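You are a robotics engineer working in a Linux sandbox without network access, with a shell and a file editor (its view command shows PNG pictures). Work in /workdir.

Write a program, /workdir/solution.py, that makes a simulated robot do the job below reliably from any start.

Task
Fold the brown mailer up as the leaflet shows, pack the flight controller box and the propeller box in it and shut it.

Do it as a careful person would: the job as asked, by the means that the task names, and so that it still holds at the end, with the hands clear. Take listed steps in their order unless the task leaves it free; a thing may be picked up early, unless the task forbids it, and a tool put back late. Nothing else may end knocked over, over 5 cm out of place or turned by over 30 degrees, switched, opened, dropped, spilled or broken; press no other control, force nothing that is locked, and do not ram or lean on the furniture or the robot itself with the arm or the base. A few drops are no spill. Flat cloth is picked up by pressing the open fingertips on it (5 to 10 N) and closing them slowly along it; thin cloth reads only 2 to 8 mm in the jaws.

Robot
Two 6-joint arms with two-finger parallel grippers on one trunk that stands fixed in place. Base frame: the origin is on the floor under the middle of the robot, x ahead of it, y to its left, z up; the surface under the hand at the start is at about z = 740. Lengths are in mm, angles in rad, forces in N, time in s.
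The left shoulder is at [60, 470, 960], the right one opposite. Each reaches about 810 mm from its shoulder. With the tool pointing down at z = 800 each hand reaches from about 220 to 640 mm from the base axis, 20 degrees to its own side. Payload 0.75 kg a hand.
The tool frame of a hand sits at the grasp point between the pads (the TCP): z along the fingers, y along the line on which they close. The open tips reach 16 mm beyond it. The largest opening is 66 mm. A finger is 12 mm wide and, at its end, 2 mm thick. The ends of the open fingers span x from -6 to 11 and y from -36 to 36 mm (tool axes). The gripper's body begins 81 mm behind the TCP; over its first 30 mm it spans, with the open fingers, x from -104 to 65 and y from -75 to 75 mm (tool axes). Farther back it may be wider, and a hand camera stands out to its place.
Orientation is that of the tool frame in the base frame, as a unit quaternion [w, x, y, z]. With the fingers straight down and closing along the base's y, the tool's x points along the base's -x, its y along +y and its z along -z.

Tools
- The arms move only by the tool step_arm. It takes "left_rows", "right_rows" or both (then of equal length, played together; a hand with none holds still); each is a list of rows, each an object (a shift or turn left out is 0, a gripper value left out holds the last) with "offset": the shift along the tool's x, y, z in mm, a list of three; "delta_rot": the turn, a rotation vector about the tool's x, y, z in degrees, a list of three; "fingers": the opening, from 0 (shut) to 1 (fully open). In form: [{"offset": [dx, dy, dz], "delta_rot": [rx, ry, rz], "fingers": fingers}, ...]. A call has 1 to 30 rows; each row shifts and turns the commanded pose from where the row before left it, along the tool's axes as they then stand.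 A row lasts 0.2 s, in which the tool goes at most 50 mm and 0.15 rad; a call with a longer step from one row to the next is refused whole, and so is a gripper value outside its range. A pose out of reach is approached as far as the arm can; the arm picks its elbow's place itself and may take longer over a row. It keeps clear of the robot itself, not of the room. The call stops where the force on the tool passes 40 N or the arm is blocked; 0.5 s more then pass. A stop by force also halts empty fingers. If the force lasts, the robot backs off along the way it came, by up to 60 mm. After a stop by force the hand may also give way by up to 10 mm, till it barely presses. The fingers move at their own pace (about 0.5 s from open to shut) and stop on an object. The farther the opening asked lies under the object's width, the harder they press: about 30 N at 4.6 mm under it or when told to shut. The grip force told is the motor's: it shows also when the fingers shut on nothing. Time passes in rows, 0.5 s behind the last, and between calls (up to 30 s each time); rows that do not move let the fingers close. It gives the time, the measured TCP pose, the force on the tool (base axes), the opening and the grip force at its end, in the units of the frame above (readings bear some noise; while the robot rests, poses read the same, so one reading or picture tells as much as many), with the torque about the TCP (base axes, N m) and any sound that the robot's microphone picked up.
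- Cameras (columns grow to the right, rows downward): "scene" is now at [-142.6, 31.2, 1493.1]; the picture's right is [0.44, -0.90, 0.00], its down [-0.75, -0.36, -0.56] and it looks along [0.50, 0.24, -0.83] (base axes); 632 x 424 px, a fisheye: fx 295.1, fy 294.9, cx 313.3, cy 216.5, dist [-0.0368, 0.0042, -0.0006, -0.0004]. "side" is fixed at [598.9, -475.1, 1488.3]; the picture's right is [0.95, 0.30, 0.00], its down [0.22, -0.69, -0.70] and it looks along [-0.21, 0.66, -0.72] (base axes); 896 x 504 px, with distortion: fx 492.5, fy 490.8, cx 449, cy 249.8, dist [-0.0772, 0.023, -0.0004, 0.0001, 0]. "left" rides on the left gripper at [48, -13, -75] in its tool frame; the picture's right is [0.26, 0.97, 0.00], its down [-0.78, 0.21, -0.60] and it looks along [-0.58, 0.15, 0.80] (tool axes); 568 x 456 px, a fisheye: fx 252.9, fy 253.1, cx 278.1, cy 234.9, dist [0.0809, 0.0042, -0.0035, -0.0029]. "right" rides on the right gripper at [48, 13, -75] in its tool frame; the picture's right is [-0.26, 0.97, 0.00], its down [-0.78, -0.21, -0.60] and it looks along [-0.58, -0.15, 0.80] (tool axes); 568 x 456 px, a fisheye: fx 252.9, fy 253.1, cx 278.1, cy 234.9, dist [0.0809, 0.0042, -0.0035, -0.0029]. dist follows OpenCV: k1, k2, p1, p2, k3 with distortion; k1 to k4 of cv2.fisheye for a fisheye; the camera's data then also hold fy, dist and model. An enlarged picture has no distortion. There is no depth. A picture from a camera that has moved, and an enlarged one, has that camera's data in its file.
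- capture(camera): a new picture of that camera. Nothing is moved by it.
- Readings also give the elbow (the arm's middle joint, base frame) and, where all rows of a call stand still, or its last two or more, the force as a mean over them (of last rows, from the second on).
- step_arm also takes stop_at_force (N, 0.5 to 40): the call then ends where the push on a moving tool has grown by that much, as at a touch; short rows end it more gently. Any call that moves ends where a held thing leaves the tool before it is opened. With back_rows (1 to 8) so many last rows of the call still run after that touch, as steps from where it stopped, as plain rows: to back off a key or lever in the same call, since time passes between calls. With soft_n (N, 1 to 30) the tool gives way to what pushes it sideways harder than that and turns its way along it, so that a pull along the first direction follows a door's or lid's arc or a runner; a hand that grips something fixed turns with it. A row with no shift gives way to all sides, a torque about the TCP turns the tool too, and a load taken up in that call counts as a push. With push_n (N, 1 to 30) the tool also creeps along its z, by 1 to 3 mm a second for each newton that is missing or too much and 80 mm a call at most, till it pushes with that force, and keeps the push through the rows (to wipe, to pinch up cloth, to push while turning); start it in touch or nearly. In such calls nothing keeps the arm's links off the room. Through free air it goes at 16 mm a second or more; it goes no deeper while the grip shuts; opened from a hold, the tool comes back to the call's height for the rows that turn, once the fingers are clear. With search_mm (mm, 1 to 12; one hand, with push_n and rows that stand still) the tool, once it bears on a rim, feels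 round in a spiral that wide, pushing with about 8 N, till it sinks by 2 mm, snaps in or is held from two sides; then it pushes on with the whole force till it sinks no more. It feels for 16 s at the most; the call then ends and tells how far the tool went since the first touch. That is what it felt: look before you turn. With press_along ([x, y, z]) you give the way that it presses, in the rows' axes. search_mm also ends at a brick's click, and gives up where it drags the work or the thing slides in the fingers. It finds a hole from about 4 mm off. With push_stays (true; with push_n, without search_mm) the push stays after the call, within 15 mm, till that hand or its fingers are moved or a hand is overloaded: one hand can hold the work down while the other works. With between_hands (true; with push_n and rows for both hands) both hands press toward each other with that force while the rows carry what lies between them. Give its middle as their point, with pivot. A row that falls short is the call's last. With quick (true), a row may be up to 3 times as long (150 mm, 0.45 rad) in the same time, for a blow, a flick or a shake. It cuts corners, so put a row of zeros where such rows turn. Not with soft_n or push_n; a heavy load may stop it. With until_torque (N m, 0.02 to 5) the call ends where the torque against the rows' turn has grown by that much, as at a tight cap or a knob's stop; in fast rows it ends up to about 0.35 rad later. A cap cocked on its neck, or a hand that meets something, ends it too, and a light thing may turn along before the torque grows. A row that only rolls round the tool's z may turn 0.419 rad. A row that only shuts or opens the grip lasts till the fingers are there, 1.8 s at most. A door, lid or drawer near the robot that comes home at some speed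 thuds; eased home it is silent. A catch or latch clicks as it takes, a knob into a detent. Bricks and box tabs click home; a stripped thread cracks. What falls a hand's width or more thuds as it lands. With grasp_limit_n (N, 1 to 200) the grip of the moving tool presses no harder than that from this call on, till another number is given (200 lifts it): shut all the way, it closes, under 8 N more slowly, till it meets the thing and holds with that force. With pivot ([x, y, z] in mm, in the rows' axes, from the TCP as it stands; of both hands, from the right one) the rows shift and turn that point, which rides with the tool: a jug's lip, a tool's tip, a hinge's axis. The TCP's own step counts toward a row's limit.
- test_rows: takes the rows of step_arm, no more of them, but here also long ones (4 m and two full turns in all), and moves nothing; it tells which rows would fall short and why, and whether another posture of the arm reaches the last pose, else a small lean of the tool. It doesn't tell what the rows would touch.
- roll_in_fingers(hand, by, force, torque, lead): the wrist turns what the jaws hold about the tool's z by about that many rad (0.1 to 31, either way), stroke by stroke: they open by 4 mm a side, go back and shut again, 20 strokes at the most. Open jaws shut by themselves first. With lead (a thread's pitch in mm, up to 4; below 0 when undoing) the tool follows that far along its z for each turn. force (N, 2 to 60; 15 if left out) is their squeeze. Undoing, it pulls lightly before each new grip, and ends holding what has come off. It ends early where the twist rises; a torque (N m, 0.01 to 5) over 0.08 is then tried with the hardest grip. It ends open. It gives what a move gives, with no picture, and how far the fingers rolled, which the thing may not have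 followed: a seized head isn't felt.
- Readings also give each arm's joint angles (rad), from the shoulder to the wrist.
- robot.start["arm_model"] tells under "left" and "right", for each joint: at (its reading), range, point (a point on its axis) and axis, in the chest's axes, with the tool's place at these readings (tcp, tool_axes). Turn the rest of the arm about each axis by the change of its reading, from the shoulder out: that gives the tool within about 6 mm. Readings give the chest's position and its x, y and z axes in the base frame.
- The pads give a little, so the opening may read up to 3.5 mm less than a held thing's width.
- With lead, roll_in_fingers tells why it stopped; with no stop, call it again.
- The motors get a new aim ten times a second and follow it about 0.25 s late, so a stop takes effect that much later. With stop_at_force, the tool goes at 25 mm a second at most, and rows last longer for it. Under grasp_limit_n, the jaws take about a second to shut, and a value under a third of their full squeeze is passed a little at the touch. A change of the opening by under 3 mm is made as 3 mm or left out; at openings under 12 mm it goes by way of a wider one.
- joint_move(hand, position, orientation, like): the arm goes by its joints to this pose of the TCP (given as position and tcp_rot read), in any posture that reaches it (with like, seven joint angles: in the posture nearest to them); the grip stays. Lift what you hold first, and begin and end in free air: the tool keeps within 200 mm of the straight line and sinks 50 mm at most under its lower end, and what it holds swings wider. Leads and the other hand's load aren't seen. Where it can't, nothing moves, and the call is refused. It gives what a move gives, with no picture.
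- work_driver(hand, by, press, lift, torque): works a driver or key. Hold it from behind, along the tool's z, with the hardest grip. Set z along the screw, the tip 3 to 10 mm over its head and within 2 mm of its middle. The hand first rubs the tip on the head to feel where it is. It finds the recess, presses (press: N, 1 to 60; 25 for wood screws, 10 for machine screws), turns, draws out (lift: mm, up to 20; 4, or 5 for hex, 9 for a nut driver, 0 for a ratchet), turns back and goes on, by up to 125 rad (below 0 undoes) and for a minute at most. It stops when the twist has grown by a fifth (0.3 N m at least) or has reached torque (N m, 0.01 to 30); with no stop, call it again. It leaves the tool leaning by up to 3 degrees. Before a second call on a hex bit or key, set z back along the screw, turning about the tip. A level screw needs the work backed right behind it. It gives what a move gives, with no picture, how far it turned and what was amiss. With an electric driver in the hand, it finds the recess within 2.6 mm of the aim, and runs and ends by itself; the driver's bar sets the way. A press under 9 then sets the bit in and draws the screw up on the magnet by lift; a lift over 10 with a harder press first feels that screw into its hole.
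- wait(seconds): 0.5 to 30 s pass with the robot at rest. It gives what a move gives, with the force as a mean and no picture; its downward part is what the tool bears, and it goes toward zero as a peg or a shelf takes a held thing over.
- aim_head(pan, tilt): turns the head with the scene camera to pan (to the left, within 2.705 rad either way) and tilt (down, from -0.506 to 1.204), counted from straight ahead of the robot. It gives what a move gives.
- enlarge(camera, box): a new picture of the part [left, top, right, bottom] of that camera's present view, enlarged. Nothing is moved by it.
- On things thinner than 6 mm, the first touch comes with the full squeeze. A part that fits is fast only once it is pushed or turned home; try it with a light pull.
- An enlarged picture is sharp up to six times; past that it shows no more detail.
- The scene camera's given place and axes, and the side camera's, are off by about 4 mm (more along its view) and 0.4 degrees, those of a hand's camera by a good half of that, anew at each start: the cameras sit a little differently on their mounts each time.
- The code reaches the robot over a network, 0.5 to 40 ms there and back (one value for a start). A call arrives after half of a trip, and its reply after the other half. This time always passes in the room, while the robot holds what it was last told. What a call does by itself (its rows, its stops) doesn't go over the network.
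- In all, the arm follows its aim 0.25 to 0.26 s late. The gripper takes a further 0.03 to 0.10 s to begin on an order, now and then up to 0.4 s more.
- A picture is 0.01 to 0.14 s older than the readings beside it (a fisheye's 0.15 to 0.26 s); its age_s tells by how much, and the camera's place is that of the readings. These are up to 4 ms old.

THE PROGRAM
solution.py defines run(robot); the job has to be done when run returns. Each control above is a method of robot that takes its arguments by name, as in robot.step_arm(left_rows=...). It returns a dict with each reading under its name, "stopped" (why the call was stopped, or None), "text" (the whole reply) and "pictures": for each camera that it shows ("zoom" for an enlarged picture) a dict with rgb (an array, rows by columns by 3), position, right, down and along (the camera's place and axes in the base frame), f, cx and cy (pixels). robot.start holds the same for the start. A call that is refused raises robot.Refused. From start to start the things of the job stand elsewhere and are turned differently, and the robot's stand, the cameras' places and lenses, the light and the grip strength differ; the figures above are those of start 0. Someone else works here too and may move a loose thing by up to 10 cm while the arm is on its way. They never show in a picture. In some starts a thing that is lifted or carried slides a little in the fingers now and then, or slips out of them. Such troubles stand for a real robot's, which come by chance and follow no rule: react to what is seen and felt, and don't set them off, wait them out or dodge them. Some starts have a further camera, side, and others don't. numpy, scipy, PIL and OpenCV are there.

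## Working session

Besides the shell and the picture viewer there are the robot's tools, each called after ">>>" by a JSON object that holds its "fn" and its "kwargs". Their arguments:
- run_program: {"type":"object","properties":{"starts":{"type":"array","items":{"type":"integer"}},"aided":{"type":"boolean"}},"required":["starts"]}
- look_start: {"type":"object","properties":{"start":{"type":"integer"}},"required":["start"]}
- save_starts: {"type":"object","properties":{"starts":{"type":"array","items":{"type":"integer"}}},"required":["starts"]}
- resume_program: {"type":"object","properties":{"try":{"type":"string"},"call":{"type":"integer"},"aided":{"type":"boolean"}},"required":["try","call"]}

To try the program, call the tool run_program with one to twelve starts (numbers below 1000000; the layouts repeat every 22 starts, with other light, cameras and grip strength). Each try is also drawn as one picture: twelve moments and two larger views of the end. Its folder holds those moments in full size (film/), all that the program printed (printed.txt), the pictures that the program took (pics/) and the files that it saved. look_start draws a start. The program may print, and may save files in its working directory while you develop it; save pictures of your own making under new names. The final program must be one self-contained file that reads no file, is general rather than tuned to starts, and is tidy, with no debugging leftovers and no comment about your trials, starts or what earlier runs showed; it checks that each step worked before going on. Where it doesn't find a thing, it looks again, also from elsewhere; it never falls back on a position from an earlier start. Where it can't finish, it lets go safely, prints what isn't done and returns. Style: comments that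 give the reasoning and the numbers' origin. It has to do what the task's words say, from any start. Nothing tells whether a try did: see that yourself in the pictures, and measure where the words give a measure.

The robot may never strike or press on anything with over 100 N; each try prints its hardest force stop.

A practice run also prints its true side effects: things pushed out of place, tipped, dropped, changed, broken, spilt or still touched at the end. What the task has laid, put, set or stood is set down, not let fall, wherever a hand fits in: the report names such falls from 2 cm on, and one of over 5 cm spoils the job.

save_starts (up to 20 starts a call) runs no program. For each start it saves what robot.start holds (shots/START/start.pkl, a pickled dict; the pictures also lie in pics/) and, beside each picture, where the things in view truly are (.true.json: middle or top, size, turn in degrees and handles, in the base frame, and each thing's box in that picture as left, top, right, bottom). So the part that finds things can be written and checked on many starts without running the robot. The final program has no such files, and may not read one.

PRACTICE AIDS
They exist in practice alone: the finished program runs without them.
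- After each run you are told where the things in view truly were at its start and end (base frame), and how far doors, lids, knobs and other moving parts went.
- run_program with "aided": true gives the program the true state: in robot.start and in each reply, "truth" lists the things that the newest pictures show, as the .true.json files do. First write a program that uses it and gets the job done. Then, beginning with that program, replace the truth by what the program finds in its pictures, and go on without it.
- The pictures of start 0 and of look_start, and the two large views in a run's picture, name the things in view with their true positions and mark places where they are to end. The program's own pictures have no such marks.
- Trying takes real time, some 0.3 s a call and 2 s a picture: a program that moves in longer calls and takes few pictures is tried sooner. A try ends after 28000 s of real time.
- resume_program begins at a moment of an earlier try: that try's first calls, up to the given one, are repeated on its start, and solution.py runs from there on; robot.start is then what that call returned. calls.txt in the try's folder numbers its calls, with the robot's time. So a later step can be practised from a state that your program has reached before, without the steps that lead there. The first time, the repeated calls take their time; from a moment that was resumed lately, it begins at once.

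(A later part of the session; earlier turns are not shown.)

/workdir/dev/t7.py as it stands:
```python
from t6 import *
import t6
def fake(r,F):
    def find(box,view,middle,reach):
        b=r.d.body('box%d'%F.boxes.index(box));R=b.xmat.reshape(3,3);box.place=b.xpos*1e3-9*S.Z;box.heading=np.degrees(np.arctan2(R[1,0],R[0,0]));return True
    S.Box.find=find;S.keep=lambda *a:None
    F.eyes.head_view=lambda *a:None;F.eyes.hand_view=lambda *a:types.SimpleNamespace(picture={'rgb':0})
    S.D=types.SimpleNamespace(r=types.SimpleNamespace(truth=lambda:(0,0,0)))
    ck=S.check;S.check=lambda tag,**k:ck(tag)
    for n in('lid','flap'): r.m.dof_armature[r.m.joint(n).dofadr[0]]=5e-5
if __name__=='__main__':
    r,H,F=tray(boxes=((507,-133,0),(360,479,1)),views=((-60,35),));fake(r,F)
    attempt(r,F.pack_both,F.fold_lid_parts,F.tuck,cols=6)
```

```bash
cd /workdir; cat src/d_find.py dev/h.py dev/b.sh dev/l.sh dev/r.sh dev/sub.py; echo ------; cat dev/feas.py
```

```text
class Box:
    """One of the things to pack. It is all of one colour, but for a white strip along its top."""

    def __init__(self, name, length, width, channel, parking, berth):
        self.name, self.size, self.channel = name, vec(length, width, 18), channel
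        self.parking, self.berth = parking, berth
        self.place, self.heading = None, 0.0    # the middle of its underside, and where its length points

    def faces(self, place, heading, eye, strip):
        """The faces that are seen from the eye, less this share of the top, as corners in the base frame."""
        ring = np.array([(-1, -1, 0), (1, -1, 0), (1, 1, 0), (-1, 1, 0)]) / 2
        faces = [np.maximum(ring, (-1, strip - 0.5, 0)) + Z]
        faces += [np.array([a, b, b + Z, a + Z]) for a, b in zip(ring, np.roll(ring, -1, axis=0))]
        faces = [place + face * self.size @ about(Z, heading).T for face in faces]
        return [f for f in faces if np.cross(f[1] - f[0], f[2] - f[1]) @ (eye - f[0]) > 0]

    def match(self, view, middle, reach, step, headings):
        """The pose within `reach` of `middle` that best covers what has the box's colour, with the share
        of the box that is seen there. Colour in a band around it counts against it, and a light strip for
        it. What the robot hides, or the card from the head camera, is left out."""
        half = int(75 / step)
        corner = middle + vec(*(-reach - half * step), self.size[2])
        colours = view.from_above(corner, 2 * (reach + half * step) + step, step)
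        own, others = colours[..., self.channel], np.delete(colours, self.channel, axis=2).mean(axis=2)
        tinted = ((own - others) / (own + others + 20) > 0.17).astype(np.uint8)
        tinted = cv2.morphologyEx(tinted, cv2.MORPH_CLOSE, np.ones((int(11 / step) | 1,) * 2))    # the lettering
        hidden = (colours.max(axis=2) < 50) | (view.arm is None) & (colours[..., 0] > 1.6 * colours[..., 2])
        hidden = hidden.astype(np.uint8)
        for patch in cv2.findContours(tinted, cv2.RETR_EXTERNAL, cv2.CHAIN_APPROX_SIMPLE)[0]:
            cv2.fillConvexPoly(hidden, cv2.convexHull(patch), 1)        # glare bites pieces out of a patch
        cover, light = np.where(tinted, 1, hidden - 1.0), np.log(colours.min(axis=2) + 40)

        def silhouette(heading, strip):
            shape = np.zeros((2 * half + 1,) * 2, np.uint8)
            for face in self.faces(middle, heading, view.place, strip):
                rays = face - view.place
                cells = (view.place + rays * (corner[2] - view.place[2]) / rays[:, 2:] - middle) / step + half
                cv2.fillConvexPoly(shape, np.round(16 * cells[:, 1::-1]).astype(np.int32), 1, shift=4)
            return shape

        def under(image, pattern):
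            return cv2.matchTemplate(image.astype(np.float32), pattern.astype(np.float32), cv2.TM_CCORR)

        best = (-np.inf, 0, middle, 0)
        for heading in headings:
            whole, coloured = silhouette(heading, 0), silhouette(heading, 0.31)
            around, strip = cv2.dilate(whole, np.ones((int(24 / step) | 1,) * 2)), whole - coloured
            lighter = under(light, strip / strip.sum() - (around - whole) / (around - whole).sum())
            for shape, bonus in ((coloured, 0.3 * np.minimum(lighter, 0.6)), (whole, 0)):   # or lying on its face
                share = (under(cover, shape) - under(tinted, around - shape)) / shape.sum()
                cell = np.unravel_index(np.argmax(share + bonus), share.shape)
                if (share + bonus)[cell] > best[0]:
                    best = (share + bonus)[cell], share[cell], middle + vec(*(step * np.array(cell) - reach), 0), heading
        return best[1:]

    def find(self, view, middle, reach):
        """Look for the box in a view, first roughly and then finely. Returns whether it was seen."""
        _, place, _ = self.match(view, middle, vec(*reach), 4, range(0, 360, 15))
        _, place, heading = self.match(view, place, vec(24, 24), 2, range(0, 360, 6))
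        share, place, heading = self.match(view, place, vec(5, 5), 1, heading + np.arange(-6, 7))
        trace("box", self.name[:4], share, place, heading)
        if share > 0.5:
            self.place, self.heading = place, heading
        return share > 0.5

# ---- dev harness ----
import threading, os, pickle, time, traceback, builtins
np.set_printoptions(precision=1, suppress=True, linewidth=200)
def trace(*a):
    with open('log.txt','a') as f: builtins.print(*[round(float(x),2) if isinstance(x,(float,np.floating)) else x for x in a],file=f)
SHORT={'front wall':'front','back wall':'back','outer wall':'outer','wall top':'top','inner wall':'inner','lid wing':'wing','tuck flap':'flap','lid flap':'flap'}
def ab(n): return ''.join(w[0] for w in n.split()).upper() if ' ' in n else n
class Proxy:
    def __init__(s,r,n): s.r=r;s.n=n;s.start=r.start;s.Refused=r.Refused;s.things=[];s.t=0
    def __getattr__(s,name):
        f=getattr(s.r,name)
        def call(**k):
            s.n+=1;r=f(**k);t=r.get('truth');s.t=r.get('time_s',s.t)
            if t and r.get('pictures'): s.things=t['things'] if isinstance(t,dict) else t
            if r.get('stopped'): trace('  STOP call',s.n,r['stopped'])
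            if name=='step_arm' and any(w in r.get('text','') for w in('short','reach','meet','could not')): trace('  SHORT call',s.n,[l[:300] for l in r['text'].split('\n') if any(w in l for w in('short','reach','meet','could not'))])
            if 'click' in r.get('text','') or 'thud' in r.get('text',''): trace('  SOUND call',s.n,[l for l in r['text'].split('\n') if 'click' in l or 'thud' in l])
            return r
        return call
    def truth(s):
        ang={};M=None;other={}
        for x in s.things:
            n=x['name']
            if n=='brown mailer': M=x
            elif 'now' in x and n.startswith('brown'):
                n=n[13:]
                for a,b in SHORT.items(): n=n.replace(a,b)
                ang[n]=x['now']
            elif n.endswith(' box'): other[n]=x
        return M,ang,other
class Dev:
    def __init__(s,robot,watch,state=None):
        global check,D
        t=threading.Timer(watch,lambda:os._exit(3));t.daemon=True;t.start();D=s;s.k=0;s.t0=time.time()
        st=pickle.load(open(state,'rb')) if state else None
        s.r=Proxy(robot,st['n'] if st else 0);check=s.check;s.side='side' in robot.start.get('pictures',{}) or bool(st and st['side'])
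        s.H=Hands.__new__(Hands)
        if st:
            s.H.robot,s.H.reading,s.H.clicks=s.r,st['reading'],0
            for h in('left','right'):
                a=Arm.__new__(Arm);a.__dict__.update(st[h]);setattr(s.H,h,a)
            s.E=Eyes.__new__(Eyes);s.E.__dict__.update(st['eyes']);s.E.hands,s.E.robot=s.H,s.r;s.E.mailer=Mailer(*st['mailer']);s.E.wide=View(st['wide'])
            if 'shades' not in st['eyes']:
                s.E.wide.locate(s.E.setup);w,k=(im[95:190,60:250] for im in warmth_map(s.E.wide));s.E.shades=np.percentile(w[k],[25,93]);s.E.mailer.angles=dict.fromkeys(CREASES,0.)
        else:
            s.H=Hands(s.r);s.E=Eyes(s.H)
        if st: s.E.mailer.angles={c:a if abs(a)>2.5 or c in('lid',) and st['mailer'][3]['back']>5 else 0. for c,a in s.E.mailer.angles.items()}
        s.F=WORKER(s.H,s.E)
    def stage(s,name):
        m=s.E.mailer
        pickle.dump(dict(n=s.r.n,reading=s.H.reading,left=s.H.left.__dict__,right=s.H.right.__dict__,side=s.side,wide=s.E.wide.picture,mailer=(*m.origin[:2],m.heading,m.angles),
            eyes={k:v for k,v in s.E.__dict__.items() if k not in('hands','robot','mailer','wide')}),open(f'st_{name}.pkl','wb'))
        trace(f'== stage {name} call {s.r.n} t{s.r.t:.0f} real {time.time()-s.t0:.0f}')
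    def check(s,tag,half=190,z=40,side=False):
        v=s.E.head_view(s.E.mailer.origin+s.E.mailer.axes@vec(0,20,z),half);M,ang,other=s.r.truth();ims=[v.picture['rgb']]
        if side and s.side:
            if not hasattr(s,'sv'): s.sv=s.r.capture(camera='side')['pictures']['side']
            w=View(s.sv);w.locate(np.zeros(30));p=s.E.mailer.origin+z*Z;c=w.project(p);k=half*s.sv['f']/np.linalg.norm(p-w.place)
            ims.append(s.r.enlarge(camera='side',box=[int(x) for x in np.r_[np.clip(c-k,0,[896,504]),np.clip(c+k,0,[896,504])]])['pictures']['zoom']['rgb'])
            M2,a2,o2=s.r.truth();M=M or M2;ang=a2|ang;other=o2|other
        for im in ims:
            im=cv2.resize(np.ascontiguousarray(im[...,::-1]),(420,420),interpolation=cv2.INTER_AREA);cv2.putText(im,tag,(4,16),0,.55,(0,255,255),1,cv2.LINE_AA);cv2.imwrite(f'chk{s.k:03d}.png',im);s.k+=1
        pickle.dump(dict(pic=v.picture,setup=s.E.setup,shades=s.E.shades,est=(*s.E.mailer.origin[:2],s.E.mailer.heading,s.E.mailer.angles),M=M,ang=ang,other=other,tag=tag,reading={k:x for k,x in s.H.reading.items() if k!='truth'}),open(f'obs{s.r.n:04d}.pkl','wb'))
        s.ang=ang;s.M=M
        trace(f'[{tag}]',M and f"M{M['centre']} y{M['yaw']} t{M['tilt']}",' '.join(f'{ab(n)}={ang[n]:.0f}' for n in CREASES if abs(ang.get(n,0))>1.5 and not(n[-3:] in('ear','ter','top','ner') and abs(ang[n]-(81 if n[-1]=='p' else 99 if n[-3:]=='ner' else 90))<1.6)),s.tips())
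    def told(s):
        M,ang,other=s.r.truth()
        return f"\n      true M{M['centre'][:2]} {M['yaw']} "+' '.join(f'{ab(n)}={ang[n]:.0f}' for n in CREASES if abs(ang.get(n,0))>2.5) if M else ''
    def tips(s):
        out=''
        for a in s.F.arms:
            p=s.F.tip(a);want=s.E.mailer.local(a.true_pose(a.q)[0])*vec(a.side,1,1)
            if p[0]<300: out+=f" | {a.name[0]} {p.round(0)} e{(p-want).round(0)} F{(s.E.mailer.axes.T@np.array(s.H.reading[a.name+'_contact_force'])*vec(a.side,1,1)).round(0)} g{s.H.gap(a):.0f}"
        return out.replace('.','').replace('  ',' ')
    def do(s,*steps):
        try:
            for f in steps:
                (getattr(s.F,f) if isinstance(f,str) else f)();s.stage(f if isinstance(f,str) else f.__name__)
        except Exception:
            trace(traceback.format_exc(limit=-4));s.check('ERR')

def probe(arm,*poses):
    rows=[];p0,r0=arm.command
    for P in poses:
        q=arm.joints_for(P.place,P.axes)
        if q is None: return 'no IK'
        p,r=arm.chain(q)[:2];rows.append({'offset':(r0.T@(p-TIP*r[:,2]-p0+TIP*r0[:,2])).tolist(),'delta_rot':np.degrees(rotvec_of(r0.T@r)).tolist()});p0,r0=p,r
    return D.r.r.test_rows(**{arm.name+'_rows':rows})['text']

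def angle(name):
    v=D.E.head_view(D.E.mailer.origin+D.E.mailer.axes@(PANELS[name].pivot*1.3+vec(0,PANELS[name].outline[:,1].mean(),0)),60);return D.r.truth()[1].get(name)

def keep(rgb):
    cv2.imwrite(f'chk{D.k:03d}.png',cv2.resize(np.ascontiguousarray(rgb[...,::-1]),(420,420),interpolation=cv2.INTER_AREA));D.k+=1
#!/bin/bash
# dev build: b.sh 'body of run'
cd /workdir; (cat src/[a-y]_*.py dev/h.py; echo; cat ${2:-/dev/null}; echo "WORKER = [c for c in list(globals().values()) if isinstance(c, type) and issubclass(c, Worker)][-1]"; echo "def run(robot):"; echo "    $1") > solution.py; python3 -m py_compile solution.py && date
#!/bin/bash
# l.sh RUN [from-pattern] : logs of all starts of a run
for d in /workdir/runs/$1_*; do echo "--- $(basename $d)"; sed -n "/${2:-.}/,\$p" $d/log.txt | grep -v '^  File\|^    \|^Traceback\|^$\|^lag' | cut -c1-${3:-250}; done; date
#!/bin/bash
# r.sh run cols scale [first count] : montage of check pictures + log
cd /workdir/runs/$1*; f=$(ls chk*.png 2>/dev/null| tail -n +${4:-1} | head -${5:-99}); [ -n "$f" ] && python3 - $2 $3 $f <<'P'
import sys;sys.path.insert(0,'/workdir/dev')
from mont import mont
mont(sys.argv[3:],int(sys.argv[1]),'/workdir/view/a.png',float(sys.argv[2]),labels=[' ']*99)
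P
[ -z "$4" ] && cat log.txt; date
def sub(p,*pairs):
    p='/workdir/'+p;s=open(p).read()
    for a,b in pairs:
        assert s.count(a)==1,(p,a,s.count(a));s=s.replace(a,b)
    open(p,'w').write(s)
def between(p,a,b,new):
    p='/workdir/'+p;s=open(p).read();i=s.index(a);j=s.index(b,i) if b else len(s);open(p,'w').write(s[:i]+new+s[j:])
------
"""reach margins of every step as the mailer's pose varies"""
from ts import S,np,types
import sys,pickle,traceback
S.trace=S.check=S.keep=lambda *a,**k:None;S.D=types.SimpleNamespace(stage=lambda n:0)
st=pickle.load(open('/workdir/shots/0/start.pkl','rb'))
class H(S.Hands):
    def __init__(s):
        s.reading=st;s.clicks=0;s.left,s.right=S.Arm('left',st),S.Arm('right',st);s.rec=[];s.now={};s.g={}
    def where(s,a): return s.now[a]
    def gap(s,a): return s.g.get(a,66)
    def grip(s,a): return 10
    def wait(s,t): pass
    def move(s,paths,*a,**k):
        fr=[f for f in traceback.extract_stack()[:-1] if '/src/' in f.filename]
        tag=' '.join(f'{f.name}:{f.lineno}' for f in fr if f.name not in('go','<lambda>','persist'))
        for arm,path in paths.items():
            for p in path:
                if 'go_away' not in tag: s.rec.append((arm,p.place,p.axes,tag))
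                s.now[arm]=(p.place,p.axes);q=arm.solve(p.place,p.axes)
                if q is not None: arm.q=q
                if p.gap is not None: s.g[arm]=p.gap
        s.clicks+=2
def record(step,ang,pose=(372,84,-90)):
    h=H();E=types.SimpleNamespace(mailer=S.Mailer(*pose,ang),hand_view=lambda a:None)
    def look(ex=None,view=None): E.mailer.angles|=ex or {}
    E.look=look;F=[c for c in S.__dict__.values() if isinstance(c,type) and issubclass(c,S.Worker)][-1](h,E);F.go_away(*F.arms)
    step(F);m=S.Mailer(*pose)
    return [(a,m.local(p),m.axes.T@r,t) for a,p,r,t in h.rec]
def margins(rec,pose):
    m=S.Mailer(*pose);best={'joint':(9,''),'body':(999,''),'reach':(999,'')}
    for a,p,r,t in rec:
        p,r=m.origin+m.axes@p,m.axes@r;w=p-S.HAND*r[:,2];q=a.solve(p,r)
        reach=np.linalg.norm(S.UPPER_ARM)+300-np.linalg.norm(w-a.shoulder)
        if q is None: j=(-1,a.name[0]+' far')
        else:
            d=np.minimum(q-S.JOINT_RANGE[:,0],S.JOINT_RANGE[:,1]-q);j=(d.min(),f'{a.name[0]}{d.argmin()}')
        low=p[0]+np.minimum(S.BULK[:,0]*r[0],S.BULK[:,1]*r[0]).sum(axis=1).min()
        b=min(w[0]-212+max(0,w[2]-950),low-190+max(0,p[2]-800))
        for k,v in(('joint',(j[0],j[1]+' '+t)),('body',(b,a.name[0]+' '+t))):
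            if v[0]<best[k][0]: best[k]=v
    return best
walls={'back':85,'front':88,'lid':-25,'left wing':18}
ears=walls|{f'{s} {e} ear':92 for s in('left','right') for e in('front','back')}
def tray(lid,**k): return ears|{f'{s} {p}':a for s in('left','right') for p,a in(('outer',90),('top',80),('inner',100))}|{'back':90,'lid':lid}|k
STEPS={'back':(lambda F:F.raise_wall('back'),{}),'front':(lambda F:F.raise_wall('front'),{'back':85,'lid':-25}),
 'earsL':(lambda F:F.fold_ears_on(F.left),walls),'earsR':(lambda F:F.fold_ears_on(F.right),walls|{'front':74,'back':70}),
 'rollL':(lambda F:F.roll_side(F.left,0),ears),'rollR':(lambda F:F.roll_side(F.right,0),ears)}
for lid in(-32,-15):
    STEPS[f'lidR{lid}']=(lambda F:(F.hold_tray(F.left),F.fold_flap(F.right),F.fold_wing(F.right),F.leave(F.right),F.free_tray(F.left)),tray(lid))
    STEPS[f'lidL{lid}']=(lambda F:F.fold_lid_parts_on(F.left),tray(lid,flap=70))
    STEPS[f'tuck{lid}']=(lambda F:F.tuck(),tray(lid,flap=70))
if __name__=='__main__':
  for name in sys.argv[1:] or STEPS:
    rec=record(*STEPS[name]);rec=[r for i,r in enumerate(rec) if i==0 or np.abs(r[1]-rec[i-1][1]).max()+100*np.abs(r[2]-rec[i-1][2]).max()>.5]
    print('==',name,len(rec));seen={}
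    for x in(355,372,385):
        print(f'x{x}',end=' ')
        for y in(70,84,100):
            for h in(-96,-90,-84):
                b=margins(rec,(x,y,h));print(f'{b["joint"][0]*100:3.0f}/{b["body"][0]:3.0f}',end=' ')
                if b['joint'][0]<.04: seen[b['joint'][1]]=seen.get(b['joint'][1],0)+1
                if b['body'][0]<0: seen['B'+b['body'][1]]=seen.get('B'+b['body'][1],0)+1
            print('|',end='')
        print()
    for k,v in seen.items(): print('    ',v,k)
```

```bash
cd /workdir; ls runs | tail -12; for s in 5 7 19 20; do echo "--- $s"; sed -n '/stage pack_both/,$p' runs/048_start$s/log.txt | grep -v '^  File\|^    \|^Traceback\|^$\|^lag' | cut -c1-210 | head -48; done; cat dev/t8.py
```

```text
045_start7
046_start7
047_start7
048_start0
048_start1
048_start13
048_start16
048_start19
048_start20
048_start5
048_start7
049_start0
--- 5
== stage pack_both call 427 t864 real 1241
-- folding the flap and the right wing 0
align [-1.4 -2.7  0. ] 4.33
hold [ 34.2 -11.5  21.7]
[pinched] M[373.0, 87.0, 741.0] y-94.0 t0 front=89 back=89 lid=-17  | l [ 35 -12 22] e[ 1 -1 -0] F[-2 2 16] g0 | r [ 57 104 209] e[2 3 0] F[ 7 -5 1] g2
[135] M[375.0, 88.0, 741.0] y-93.0 t0 front=89 back=89 lid=-15 flap=133  | l [ 36 -12 22] e[ 2 -0 -0] F[-0 2 16] g0 | r [ 56 54 150] e[1 2 1] F[ 4 -3 4] g2
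[flap] M[375.0, 88.0, 741.0] y-93.0 t0 front=89 back=90 lid=-16  | l [ 36 -12 22] e[ 2 -1 -0] F[-1 1 18] g0 | r [194 14 227] e[0 0 0] F[-3 2 -2] g36
look 0.66 [374.7  88.4] -93.09 front=88 back=92 lid=-20 flap=68 LFE=92 LBE=90 LO=89 LT=72 LI=101 LW=23 RFE=93 RBE=92 RO=89 RT=71 RI=105 
[w50] M[375.0, 88.0, 741.0] y-93.0 t0 front=90 back=91 RW=42  | l [ 34 -13 22] e[ 2 -1 -0] F[-0 1 16] g0 | r [111 57 117] e[-0 3 2] F[-1 7 -3] g48
[w140] M[375.0, 89.0, 741.0] y-93.0 t0 front=90 back=91 lid=5 flap=69 RW=20  | l [ 35 -13 22] e[ 2 -1 -0] F[ 0 -0 17] g0 | r [ 63 76 124] e[ 5 10 2] F[ 4 -4 2] g30
[w172] M[375.0, 89.0, 741.0] y-93.0 t0 front=90 back=91 lid=3 flap=69 RW=20  | l [ 35 -13 22] e[ 2 -1 -0] F[-0 -0 17] g0 | r [ 51 74 122] e[2 7 0] F[ 2 -4 2] g0
[wing] M[374.0, 88.0, 741.0] y-94.0 t0 front=90 back=91 lid=3 LW=22 RW=20  | l [ 34 -14 22] e[ 2 -2 -0] F[ 0 0 18] g0 | r [215 67 118] e[0 0 0] F[-2 4 -3] g50
look 0.78 [374.3  88.4] -93.51 front=88 back=92 flap=67 LFE=92 LBE=90 LO=89 LT=70 LI=101 LW=23 RFE=92 RBE=92 RO=89 RT=68 RI=106 RW=22 
-- folding the flap and the right wing 1
align [-2.3 -4.4  0. ] 3.51
hold [35.3 -6.4 21.8]
[w50] M[374.0, 88.0, 741.0] y-94.0 t0 front=90 back=91 RW=57  | l [36 -7 22] e[ 0 -0 -0] F[-1 1 17] g0 | r [108 37 112] e[-3 1 1] F[-1 5 -2] g49
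[w140] M[374.0, 88.0, 741.0] y-94.0 t0 front=90 back=90 lid=-3 flap=69 RW=136  | l [36 -7 21] e[ 1 -1 -0] F[-1 1 18] g0 | r [ 59 50 122] e[1 6 1] F[ 4 -3 0] g28
[w172] M[374.0, 88.0, 741.0] y-94.0 t0 front=90 back=90 lid=2 flap=69 RW=172  | l [36 -7 21] e[ 1 -1 -0] F[-1 1 17] g0 | r [ 52 54 123] e[3 9 1] F[ 5 -2 1] g6
[wing] M[374.0, 88.0, 741.0] y-94.0 t0 front=90 back=90 LW=22  | l [36 -7 21] e[ 1 -1 -0] F[-0 1 18] g0 | r [215 47 119] e[0 0 0] F[-2 4 -3] g50
look 0.75 [373.9  88.5] -93.46 front=88 back=91 flap=66 LFE=93 LBE=90 LO=90 LT=69 LI=101 LW=23 RFE=92 RBE=92 RO=89 RT=67 RI=107 RW=94 
-- folding the flap and the left wing 0
align [-1.9 -4.5  0. ] 3.46
hold [ 27.3 -11.8  20.8]
[w50] M[374.0, 88.0, 741.0] y-94.0 t0 front=90 back=91 LW=57  | l [108 36 112] e[-3 -2 -0] F[ 1 5 -2] g49 | r [ 27 -12 21] e[ 0 -0 -0] F[-2 2 18] g0
[w140] M[374.0, 88.0, 741.0] y-94.0 t0 front=90 back=90 lid=-4 flap=69 LW=132  | l [ 60 49 122] e[ 2 2 -0] F[ 3 -4 2] g30 | r [ 28 -12 21] e[ 0 -0 -0] F[-3 1 18] g0
[w172] M[374.0, 88.0, 741.0] y-94.0 t0 front=90 back=90 flap=69 LW=172  | l [ 51 54 122] e[ 2 6 -0] F[ 2 -3 1] g6 | r [ 28 -12 21] e[ 0 -0 -0] F[-2 2 18] g0
[wing] M[374.0, 88.0, 741.0] y-94.0 t0 front=90 back=90 lid=-2 RW=97  | l [214 47 116] e[0 0 0] F[-0 -3 0] g50 | r [ 27 -12 21] e[-0 -0 -0] F[-2 1 19] g0
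look 0.73 [374.3  88.7] -93.45 front=88 back=90 flap=66 LFE=93 LBE=90 LO=90 LT=68 LI=101 LW=99 RFE=92 RBE=91 RO=89 RT=66 RI=108 RW=94 
== stage fold_lid_parts call 489 t1000 real 1495
-- shutting the lid 0
align [-2.3 -4.7  0. ] 3.45
[over] M[374.0, 88.0, 741.0] y-94.0 t0 back=90 flap=69 LW=96 RW=97  | l [ 34 47 166] e[0 0 0] F[-2 9 -2] g66 | r [236 -3 121] e[0 0 0] F[-2 4 -2] g0
[45] M[372.0, 89.0, 742.0] y-93.0 t0 front=90 back=91 lid=38 flap=121 LW=95 RW=95  | l [ 29 -13 120] e[-1 2 5] F[-3 4 1] g38 | r [235 -3 122] e[0 0 1] F[-0 2 -1] g0
[70] M[373.0, 87.0, 741.0] y-92.0 t0 front=90 back=91 lid=67 flap=124 LW=95 RW=95  | l [ 26 -28 81] e[-4 1 4] F[-1 -1 3] g36 | r [235 -3 122] e[0 0 1] F[-3 2 -0] g0
[opened] M[377.0, 88.0, 741.0] y-97.0 t0 front=89 back=91 lid=76 flap=101 LW=95 RW=95  | l [235 -1 121] e[0 0 0] F[-1 -0 0] g48 | r [ 54 -17 90] e[-1 -3 -1] F[1 0 4] g0
look 0.67 [376.9  87.7] -96.88 front=88 back=92 lid=95 flap=83 LFE=94 LBE=90 LO=90 LT=67 LI=101 LW=99 RFE=92 RBE=97 RO=91 RT=66 RI=109 RW=93 
[end] M[377.0, 88.0, 741.0] y-97.0 t0  
== stage shut call 511 t1064 real 1587
--- 7
== stage pack_both call 332 t671 real 912
-- folding the flap and the right wing 0
align [ 6.5 -0.2  0. ] 4.27
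hold [ 34.4 -10.2  21.4]
[pinched] M[366.0, 79.0, 741.0] y-95.0 t0 front=89 back=89 lid=-18 LT=78 LI=101 RI=97  | l [ 35 -10 21] e[ 0 -0 -0] F[-2 2 18] g0 | r [ 55 105 209] e[-0 0 0] F[-3 5 1] g2
[135] M[367.0, 79.0, 741.0] y-94.0 t0 front=89 back=89 lid=-17 flap=134 LT=78 LI=101  | l [ 35 -10 21] e[ 1 0 -0] F[-1 1 18] g0 | r [ 55 54 149] e[-0 0 -0] F[ 4 -3 3] g2
[flap] M[367.0, 79.0, 741.0] y-94.0 t0 front=90 back=89 lid=-17 LT=78 LI=101 RI=97  | l [ 35 -10 21] e[ 1 -0 -0] F[-1 0 18] g0 | r [195 17 228] e[0 0 0] F[-2 3 -2] g36
look 0.64 [364.4  85.4] -94.28 front=88 back=91 lid=-20 flap=71 LFE=93 LBE=90 LO=89 LT=71 LI=100 LW=20 RFE=93 RBE=94 RO=89 RT=68 RI=97 
[w50] M[367.0, 79.0, 741.0] y-95.0 t0 front=90 back=91 LT=78 LI=101 RI=97 RW=48  | l [ 34 -10 21] e[ 1 -0 -0] F[-1 0 19] g0 | r [108 58 117] e[-3 3 1] F[-0 4 -3] g49
[w140] M[367.0, 79.0, 741.0] y-95.0 t0 front=90 back=89 lid=-22 flap=70 LT=78 LI=101 RW=136  | l [ 34 -10 21] e[ 1 -0 -0] F[-1 -0 19] g0 | r [ 59 73 122] e[1 7 0] F[ 6 -3 2] g30
[w172] M[367.0, 79.0, 741.0] y-95.0 t0 front=90 back=89 lid=-18 flap=70 LT=78 LI=101 RW=172  | l [ 35 -10 21] e[ 1 -1 -0] F[-0 0 18] g0 | r [ 48 76 121] e[-1 8 -1] F[ 4 -3 2] g7
[wing] M[367.0, 79.0, 741.0] y-95.0 t0 front=90 back=90 lid=-19 LT=78 LI=101 RI=97  | l [ 35 -10 21] e[ 1 -1 -0] F[-0 -0 19] g0 | r [212 69 118] e[0 0 0] F[-2 3 -3] g50
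look 0.77 [365.3  86.2] -94.31 front=88 back=90 lid=-20 flap=69 LFE=93 LBE=90 LO=90 LT=69 LI=100 LW=22 RFE=93 RBE=94 RO=89 RT=66 RI=97 RW=93 
-- folding the flap and the left wing 0
align [ 6.7 -2.2  0. ] 4.31
hold [30.9 -9.5 19.1]
[w50] M[367.0, 79.0, 741.0] y-95.0 t0 front=90 back=90 LT=78 LI=101 LW=51 RI=97  | l [110 55 117] e[-1 -2 1] F[ 2 5 -3] g49 | r [ 31 -10 19] e[ 0 -0 -0] F[-2 1 19] g0
[w140] M[367.0, 79.0, 741.0] y-95.0 t0 front=90 back=90 lid=-22 flap=70 LT=78 LW=128 RI=97  | l [ 62 70 123] e[3 2 1] F[ 3 -5 3] g30 | r [ 31 -10 19] e[ 1 -0 0] F[-2 1 18] g0
[w172] M[367.0, 79.0, 741.0] y-95.0 t0 front=90 back=90 lid=-17 flap=70 LT=78 LW=172 RI=97  | l [ 53 74 122] e[4 5 0] F[ 3 -2 0] g6 | r [ 31 -10 19] e[ 1 -0 0] F[-2 2 18] g0
[wing] M[367.0, 79.0, 741.0] y-95.0 t0 front=90 back=90 lid=-18 LI=101 RI=97 RW=96  | l [214 66 118] e[0 0 0] F[-1 -5 2] g50 | r [ 31 -10 19] e[ 1 -0 0] F[-1 1 18] g0
look 0.75 [365.   86.1] -94.41 front=88 back=89 lid=-16 flap=69 LFE=93 LBE=90 LO=90 LT=68 LI=99 LW=98 RFE=92 RBE=94 RO=89 RT=63 RI=97 RW=93 
== stage fold_lid_parts call 378 t775 real 1097
-- shutting the lid 0
align [ 7.  -2.1  0. ] 4.41
[over] M[363.0, 78.0, 741.0] y-94.0 t0 back=90 lid=-15 flap=70 LT=78 LI=101 LW=96 RW=96  | l [ 33 72 164] e[0 0 0] F[-3 10 -2] g66 | r [235 -2 120] e[0 0 0] F[-1 3 -2] g0
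[45] M[357.0, 79.0, 741.0] y-93.0 t0 front=90 back=91 lid=35 flap=126 LT=78 LI=101 LW=96 RW=96  | l [ 29 -12 120] e[-1 3 5] F[-2 3 4] g38 | r [235 -2 120] e[0 0 1] F[-2 1 -2] g0
[70] M[358.0, 78.0, 741.0] y-94.0 t0 front=90 back=91 lid=66 flap=128 LT=78 LI=101 LW=96 RW=96  | l [ 27 -29 82] e[-3 0 5] F[-0 -1 4] g36 | r [236 -2 120] e[1 0 1] F[-1 1 -1] g0
[opened] M[359.0, 78.0, 741.0] y-99.0 t0 front=89 back=91 lid=73 flap=102 LT=78 LW=96 RI=97 RW=96  | l [232  1 120] e[0 0 0] F[-1 -0 2] g49 | r [ 54 -15 89] e[-1 -2 -2] F[0 0 4] g0
look 0.67 [358.   84.5] -98.68 front=88 back=92 lid=54 flap=-24 LFE=94 LBE=90 LO=89 LT=67 LI=100 LW=97 RFE=92 RBE=94 RO=87 RT=63 RI=97 RW=86 
-- shutting the lid 1
align [14.  -0.5  0. ] 8.68
  STOP call 401 stopped in row 1 (left hand): the force on the tool passed its limit at 44 N (the readings are from after the stop); the commanded pose is now the measured one
SNAG stopped in row 1 (left hand): the force on the tool passed its limit at 44 N (the readings are from after the stop); the commanded pose is now the measured one
look 0.68 [366.8  72.6] -100.16 front=88 back=92 lid=54 flap=-24 LFE=95 LBE=90 LO=89 LT=66 LI=100 LW=96 RFE=92 RBE=98 RO=87 RT=62 RI=98 RW=84 
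align [ 5.2 11.4  0. ] 10.16
  SHORT call 415 ["left hand out of reach, approached as far as the arm can: row 1 (row 1: the arm can't take that pose from this posture; short by 0.0 mm and 0.07 rad)"]
look 0.73 [366.  301.7] -89.42 front=86 back=91 lid=53 flap=-21 LFE=95 LBE=90 LO=89 LT=66 LI=100 LW=96 RFE=96 RBE=98 RO=89 RT=62 RI=99 RW=82 
align [   6.  -217.7    0. ] -0.58
  STOP call 420 stopped in row 6 (left hand): the force on the tool passed its limit at 55 N (the readings are from after the stop); the commanded pose is now the measured one
SNAG stopped in row 6 (left hand): the force on the tool passed its limit at 55 N (the readings are from after the stop); the commanded pose is now the measured one
look 0.64 [380.6 292.6] -89.97 front=89 back=91 lid=52 flap=-19 LFE=95 LBE=90 LO=90 LT=67 LI=100 LW=96 RFE=99 RBE=98 RO=89 RT=63 RI=100 RW=82 
align [  -8.6 -208.6    0. ] -0.03
  STOP call 428 stopped in row 5 (left hand): the force on the tool passed its limit at 43 N (the readings are from after the stop); the commanded pose is now the measured one
SNAG stopped in row 5 (left hand): the force on the tool passed its limit at 43 N (the readings are from after the stop); the commanded pose is now the measured one
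look 0.67 [395.7 283.5] -89.55 front=88 back=91 lid=53 flap=-19 LFE=96 LBE=90 LO=90 LT=67 LI=100 LW=96 RFE=98 RBE=98 RO=89 RT=63 RI=101 RW=80 
align [ -23.7 -199.5    0. ] -0.45
  STOP call 436 stopped in row 5 (left hand): the force on the tool passed its limit at 41 N (the readings are from after the stop); the commanded pose is now the measured one
SNAG stopped in row 5 (left hand): the force on the tool passed its limit at 41 N (the readings are from after the stop); the commanded pose is now the measured one
--- 19
== stage pack_both call 405 t787 real 1127
-- folding the flap and the right wing 0
align [ 7.6 -1.5  0. ] 2.77
hold [36.4 -8.9 20.9]
[pinched] M[356.0, 82.0, 741.0] y-93.0 t0 front=89 back=89 lid=-31 RI=97  | l [37 -9 21] e[ 0 0 -0] F[-1 2 18] g0 | r [ 56 137 193] e[ 1 2 -0] F[ 6 -6 0] g2
[135] M[357.0, 83.0, 741.0] y-93.0 t0 front=89 back=89 lid=-30 flap=133  | l [37 -8 21] e[ 1 0 -0] F[-0 1 18] g0 | r [ 55 75 149] e[0 2 1] F[ 5 -4 3] g2
[flap] M[357.0, 83.0, 741.0] y-93.0 t0 front=89 back=90 lid=-30 RI=97  | l [37 -9 21] e[ 1 0 -0] F[-0 -1 18] g0 | r [194 57 232] e[0 0 0] F[-3 3 -2] g36
look 0.51 [365.   85.9] -92.11 front=88 back=91 lid=-31 flap=69 LFE=92 LBE=90 LO=89 LT=73 LI=100 LW=22 RFE=92 RBE=92 RO=125 RT=80 RI=100 
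[w50] M[357.0, 83.0, 741.0] y-93.0 t0 front=90 back=91 LI=97 RI=97 RW=38  | l [37 -9 21] e[ 1 0 -0] F[-1 1 19] g0 | r [111 68 116] e[-0 2 1] F[-0 6 -4] g48
[w140] M[357.0, 83.0, 741.0] y-93.0 t0 front=90 back=90 lid=-37 flap=69 LI=97 RW=132  | l [37 -9 21] e[ 1 0 -0] F[-1 0 18] g0 | r [ 61 85 121] e[3 7 1] F[ 4 -5 2] g30
[w172] M[357.0, 83.0, 741.0] y-93.0 t0 front=90 back=90 lid=-30 flap=69 LI=97 RW=172  | l [37 -9 21] e[ 1 0 -0] F[-0 0 17] g0 | r [ 52 87 119] e[3 8 0] F[ 5 -3 1] g6
[wing] M[357.0, 83.0, 741.0] y-93.0 t0 front=90 back=90 lid=-32 LI=97 RI=97  | l [37 -9 21] e[ 1 0 -0] F[-0 -0 18] g0 | r [215 78 116] e[0 0 0] F[-1 4 -4] g50
look 0.62 [364.5  85.8] -92.42 front=88 back=89 lid=-30 flap=68 LFE=92 LBE=90 LO=89 LT=71 LI=101 LW=22 RFE=92 RBE=92 RO=129 RT=80 RI=100 RW=95 
-- folding the flap and the left wing 0
align [ 7.5 -1.8  0. ] 2.42
hold [31.8 -6.7 20.1]
[w50] M[357.0, 83.0, 741.0] y-93.0 t0 front=90 back=90 LI=97 LW=54 RI=97  | l [110 64 116] e[-1 -2 1] F[ 2 6 -3] g49 | r [32 -7 20] e[ 1 -1 -0] F[-2 1 16] g0
[w140] M[357.0, 83.0, 741.0] y-93.0 t0 front=90 back=90 lid=-35 flap=69 LW=129 RI=97  | l [ 62 80 118] e[ 4 2 -1] F[ 3 -5 2] g30 | r [32 -7 20] e[ 1 -0 -0] F[-2 1 16] g0
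[w172] M[357.0, 83.0, 741.0] y-93.0 t0 front=90 back=90 lid=-28 flap=69 LW=172 RI=97  | l [ 55 84 116] e[ 6 5 -2] F[ 4 -2 1] g6 | r [33 -7 20] e[ 1 -1 -0] F[-2 1 17] g0
[wing] M[357.0, 83.0, 741.0] y-93.0 t0 front=90 back=90 LI=97 RI=97 RW=97  | l [215 74 114] e[0 0 0] F[-1 -5 2] g50 | r [33 -7 20] e[ 1 -1 -0] F[-1 1 17] g0
look 0.64 [365.3  85.5] -92.49 front=88 back=88 lid=-28 flap=68 LFE=92 LBE=90 LO=89 LT=70 LI=101 LW=98 RFE=92 RBE=92 RO=135 RT=79 RI=100 RW=95 
== stage fold_lid_parts call 451 t896 real 1334
-- shutting the lid 0
align [ 6.7 -1.5  0. ] 2.49
SNAG the left hand cannot reach [415. 319. 940.]
[snag] M[357.0, 83.0, 741.0] y-93.0 t0 LW=97 RI=97 RW=97  | l [236 -1 122] e[ 1 -1 1] F[ 0 2 -2] g50 | r [234 -1 119] e[0 0 0] F[-2 3 -2] g0
look 0.67 [365.2  85.6] -92.52 front=88 back=88 lid=-26 flap=66 LFE=92 LBE=90 LO=89 LT=68 LI=100 LW=99 RFE=92 RBE=92 RO=135 RT=80 RI=100 RW=95 
-- shutting the lid 1
align [ 6.8 -1.6  0. ] 2.52
SNAG the left hand cannot reach [415. 319. 940.]
[snag] M[357.0, 83.0, 741.0] y-93.0 t0 RI=97 RW=97  | r [235 -4 118] e[0 0 0] F[ 0 -0 2] g0
look 0.63 [365.3  85.5] -92.51 front=88 back=88 lid=-27 flap=67 LFE=92 LBE=90 LO=89 LT=67 LI=100 LW=99 RFE=92 RBE=92 RO=135 RT=80 RI=100 RW=95 
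-- shutting the lid 2
align [ 6.7 -1.5  0. ] 2.51
SNAG the left hand cannot reach [416. 319. 940.]
[snag] M[357.0, 83.0, 741.0] y-93.0 t0 RI=97 RW=97  | r [235 -3 118] e[0 0 0] F[1 1 2] g0
look 0.6 [365.   85.6] -92.52 front=88 back=87 lid=-25 flap=65 LFE=92 LBE=90 LO=89 LT=66 LI=100 LW=99 RFE=92 RBE=92 RO=135 RT=80 RI=100 RW=95 
<run_path>.Trouble: shutting the lid did not work in 3 tries
[ERR] M[357.0, 83.0, 741.0] y-93.0 t0 LW=97 RW=97 
--- 20
== stage pack_both call 351 t732 real 1022
-- folding the flap and the right wing 0
align [7.  0.7 0. ] 4.85
hold [ 35.4 -10.1  20.9]
[pinched] M[365.0, 82.0, 741.0] y-95.0 t0 front=89 back=89 lid=-16  | l [ 36 -10 21] e[ 0 0 -0] F[-2 0 18] g0 | r [ 55 101 209] e[-0 3 -1] F[-0 1 0] g2
[135] M[365.0, 82.0, 741.0] y-95.0 t0 front=89 back=89 lid=-15 flap=133  | l [ 36 -10 20] e[ 0 -0 -1] F[-1 1 18] g0 | r [ 54 50 150] e[-1 0 0] F[ 5 -3 3] g2
[flap] M[365.0, 82.0, 741.0] y-95.0 t0 front=90 back=90 lid=-15  | l [ 36 -10 20] e[ 1 -0 -1] F[-0 -1 18] g0 | r [194 11 225] e[0 0 0] F[-2 2 -3] g36
look 0.66 [364.6  83.1] -94.55 front=87 back=92 lid=-19 flap=69 LFE=92 LBE=90 LO=89 LT=71 LI=101 LW=22 RFE=92 RBE=92 RO=89 RT=75 RI=105 
[w50] M[365.0, 82.0, 741.0] y-95.0 t0 front=90 back=91 RW=41  | l [ 37 -10 20] e[ 1 -0 -1] F[-1 -1 18] g0 | r [110 57 117] e[-1 3 1] F[-2 6 -3] g48
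[w140] M[368.0, 84.0, 741.0] y-93.0 t0 front=90 back=91 flap=70 RW=37  | l [39 -8 21] e[ 3 2 -0] F[ 0 0 18] g0 | r [ 67 82 125] e[ 9 18 2] F[ 7 -2 3] g30
[w172] M[368.0, 84.0, 741.0] y-93.0 t0 front=90 back=91 lid=-4 flap=70 RW=37  | l [39 -8 21] e[ 3 2 -0] F[ 1 -0 18] g0 | r [ 53 77 123] e[ 4 11 1] F[ 4 -0 2] g0
[wing] M[367.0, 84.0, 741.0] y-94.0 t0 front=90 back=91 lid=3 LW=21  | l [38 -9 21] e[ 2 1 -0] F[ 0 0 18] g0 | r [214 67 117] e[0 0 0] F[-3 4 -3] g50
look 0.77 [366.6  85.2] -93.39 front=88 back=92 flap=67 LFE=92 LBE=90 LO=89 LT=69 LI=101 LW=22 RFE=93 RBE=92 RO=89 RT=75 RI=108 RW=39 
-- folding the flap and the right wing 1
align [ 5.4 -1.2  0. ] 3.39
hold [35.7 -9.2 21. ]
[w50] M[367.0, 84.0, 741.0] y-94.0 t0 front=90 back=91 RW=37  | l [36 -9 21] e[-0 -0 -0] F[-2 1 17] g0 | r [105 30 114] e[-6 -5 3] F[-3 5 -3] g48
[w140] M[367.0, 84.0, 741.0] y-94.0 t0 front=90 back=91 flap=70 RW=34  | l [36 -9 21] e[ 0 -0 -0] F[-2 0 17] g0 | r [ 58 48 125] e[-0 4 3] F[ 3 -1 1] g33
[w172] M[367.0, 84.0, 741.0] y-94.0 t0 front=90 back=91 lid=4 flap=70 RW=9  | l [36 -9 21] e[ 0 -0 -0] F[-2 0 18] g0 | r [ 50 51 125] e[0 6 4] F[ 3 -0 1] g2
[wing] M[367.0, 84.0, 741.0] y-94.0 t0 front=90 back=91 lid=3 LW=21 RW=23  | l [36 -9 21] e[ 0 -0 -0] F[-1 0 18] g0 | r [214 47 118] e[0 0 0] F[-3 3 -3] g52
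look 0.72 [366.7  85.3] -93.4 front=88 back=91 flap=67 LFE=92 LBE=90 LO=90 LT=68 LI=101 LW=23 RFE=92 RBE=92 RO=89 RT=73 RI=108 RW=25 
-- folding the flap and the right wing 2
align [ 5.3 -1.3  0. ] 3.4
hold [35.4 -8.9 20.8]
[w50] M[367.0, 84.0, 741.0] y-94.0 t0 front=90 back=91 RW=61  | l [36 -9 21] e[ 0 0 -0] F[-2 0 18] g0 | r [107 33 113] e[-4 -3 2] F[-1 5 -3] g48
[w140] M[367.0, 84.0, 741.0] y-94.0 t0 front=90 back=90 lid=-4 flap=70 RW=128  | l [36 -9 21] e[ 0 -0 -0] F[-1 1 18] g0 | r [ 59 48 124] e[1 5 2] F[ 6 -4 2] g37
[w172] M[367.0, 84.0, 741.0] y-94.0 t0 front=90 back=90 lid=3 flap=70 RW=172  | l [36 -9 21] e[ 0 -0 -0] F[-2 1 18] g0 | r [ 51 53 124] e[2 8 2] F[ 4 -3 2] g7
[wing] M[367.0, 84.0, 741.0] y-94.0 t0 front=90 back=90 lid=-2 LW=21  | l [36 -9 21] e[ 1 -0 -0] F[-2 2 18] g0 | r [214 48 118] e[0 0 0] F[-2 3 -3] g50
look 0.79 [366.6  85.1] -93.3 front=88 back=90 flap=67 LFE=93 LBE=90 LO=90 LT=66 LI=101 LW=22 RFE=92 RBE=92 RO=89 RT=72 RI=110 RW=94 
-- folding the flap and the left wing 0
align [ 5.4 -1.1  0. ] 3.3
hold [ 28.9 -10.   21. ]
[w50] M[368.0, 85.0, 741.0] y-94.0 t0 front=90 back=91 LW=55  | l [110 38 113] e[-1 -3 0] F[ 1 5 -2] g48 | r [ 29 -10 21] e[-0 -0 -0] F[-3 2 17] g0
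[w140] M[368.0, 85.0, 741.0] y-94.0 t0 front=90 back=90 lid=-4 flap=70 LW=131  | l [ 62 50 122] e[ 4 1 -0] F[ 2 -5 2] g30 | r [ 29 -10 21] e[-0 -0 -0] F[-3 1 18] g0
[w172] M[368.0, 85.0, 741.0] y-94.0 t0 front=90 back=90 flap=70 LW=172  | l [ 54 55 122] e[ 5 5 -1] F[ 3 -1 -0] g6 | r [ 29 -10 21] e[-0 -0 -0] F[-1 1 17] g0
[wing] M[368.0, 85.0, 741.0] y-94.0 t0 front=90 back=90 lid=-2 RW=96  | l [215 49 117] e[0 0 0] F[-1 -3 2] g50 | r [ 29 -11 21] e[ 0 -1 -0] F[-1 1 18] g0
look 0.76 [367.3  86.4] -93.32 front=88 back=90 flap=67 LFE=93 LBE=90 LO=90 LT=65 LI=101 LW=99 RFE=91 RBE=91 RO=89 RT=70 RI=112 RW=93 
== stage fold_lid_parts call 429 t897 real 1315
-- shutting the lid 0
align [ 4.7 -2.4  0. ] 3.32
[over] M[368.0, 85.0, 741.0] y-94.0 t0 back=90 flap=70 LW=97 RW=96  | l [ 32 47 165] e[0 0 0] F[-3 8 -2] g66 | r [236 -1 120] e[ 0 -0 0] F[-2 3 -2] g0
[45] M[365.0, 85.0, 741.0] y-93.0 t0 front=90 back=91 lid=37 flap=120 LW=95 RW=95  | l [ 28 -12 121] e[-2 3 6] F[-2 3 2] g38 | r [237 -1 121] e[ 1 -0 1] F[-2 2 -1] g0
[70] M[366.0, 84.0, 741.0] y-93.0 t0 front=90 back=91 lid=67 flap=122 LW=95 RW=95  | l [ 27 -29 81] e[-3 -0 4] F[-0 0 4] g36 | r [237 -1 121] e[ 1 -0 1] F[-1 2 -1] g0
[opened] M[374.0, 81.0, 741.0] y-99.0 t0 front=89 back=91 lid=77 flap=100 LW=95 RW=95  | l [233  1 121] e[0 0 0] F[-0 0 0] g48 | r [ 54 -18 88] e[-1 -4 -3] F[0 2 2] g0
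look 0.79 [372.9  82.1] -98.56 front=88 back=91 lid=97 flap=82 LFE=93 LBE=90 LO=90 LT=64 LI=101 LW=99 RFE=97 RBE=97 RO=90 RT=68 RI=111 RW=93 
[end] M[374.0, 81.0, 741.0] y-99.0 t0  
== stage shut call 451 t960 real 1403
# stand-in: parking and packing from all layouts
from t7 import *
import json,sys
def lay(n):
    T={}
    for f in glob.glob(f'/workdir/shots/{n}/pics/*.true.json'):
        for x in json.load(open(f))['things']: T[x['name']]=x
    return [(*T[k]['centre'][:2],T[k]['yaw']) for k in('brown mailer','flight controller box','propeller box')]
def fake(r,F):
    def find(box,view,middle,reach):
        b=r.d.body('box%d'%list(F.boxes.values()).index(box));R=b.xmat.reshape(3,3);box.place=b.xpos*1e3-9*S.Z;box.heading=np.degrees(np.arctan2(R[1,0],R[0,0]));return True
    S.Box.find=find;S.keep=lambda *a:None
    S.Box.match=lambda box,view,middle,*a:(1,middle,0)
    F.eyes.head_view=lambda *a:None;F.eyes.hand_view=lambda *a:types.SimpleNamespace(picture={'rgb':0})
    S.D=types.SimpleNamespace(r=types.SimpleNamespace(truth=lambda:(0,0,0)),stage=lambda n:None);S.Hands.grip=lambda s,a:10
    ck=S.check;S.check=lambda tag,**k:ck(tag)
    for n in('lid','flap'): r.m.dof_armature[r.m.joint(n).dofadr[0]]=5e-5
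if __name__=='__main__':
  for n in map(int,sys.argv[1:]):
    M,a,b=lay(n);print('== layout',n,a,b)
    r,H,F=setup(pose=(M[0]+4,M[1],M[2]),boxes=(a,b),quiet=True);fake(r,F)
    S.trace=lambda *a:print('  ',*a) if a[0] in('pick','SNAG') else None
    for arm in(F.right,F.left):
        try: F.move_box(arm)
        except Exception as e: print('ERR',repr(e))
    r.report('parked')
```

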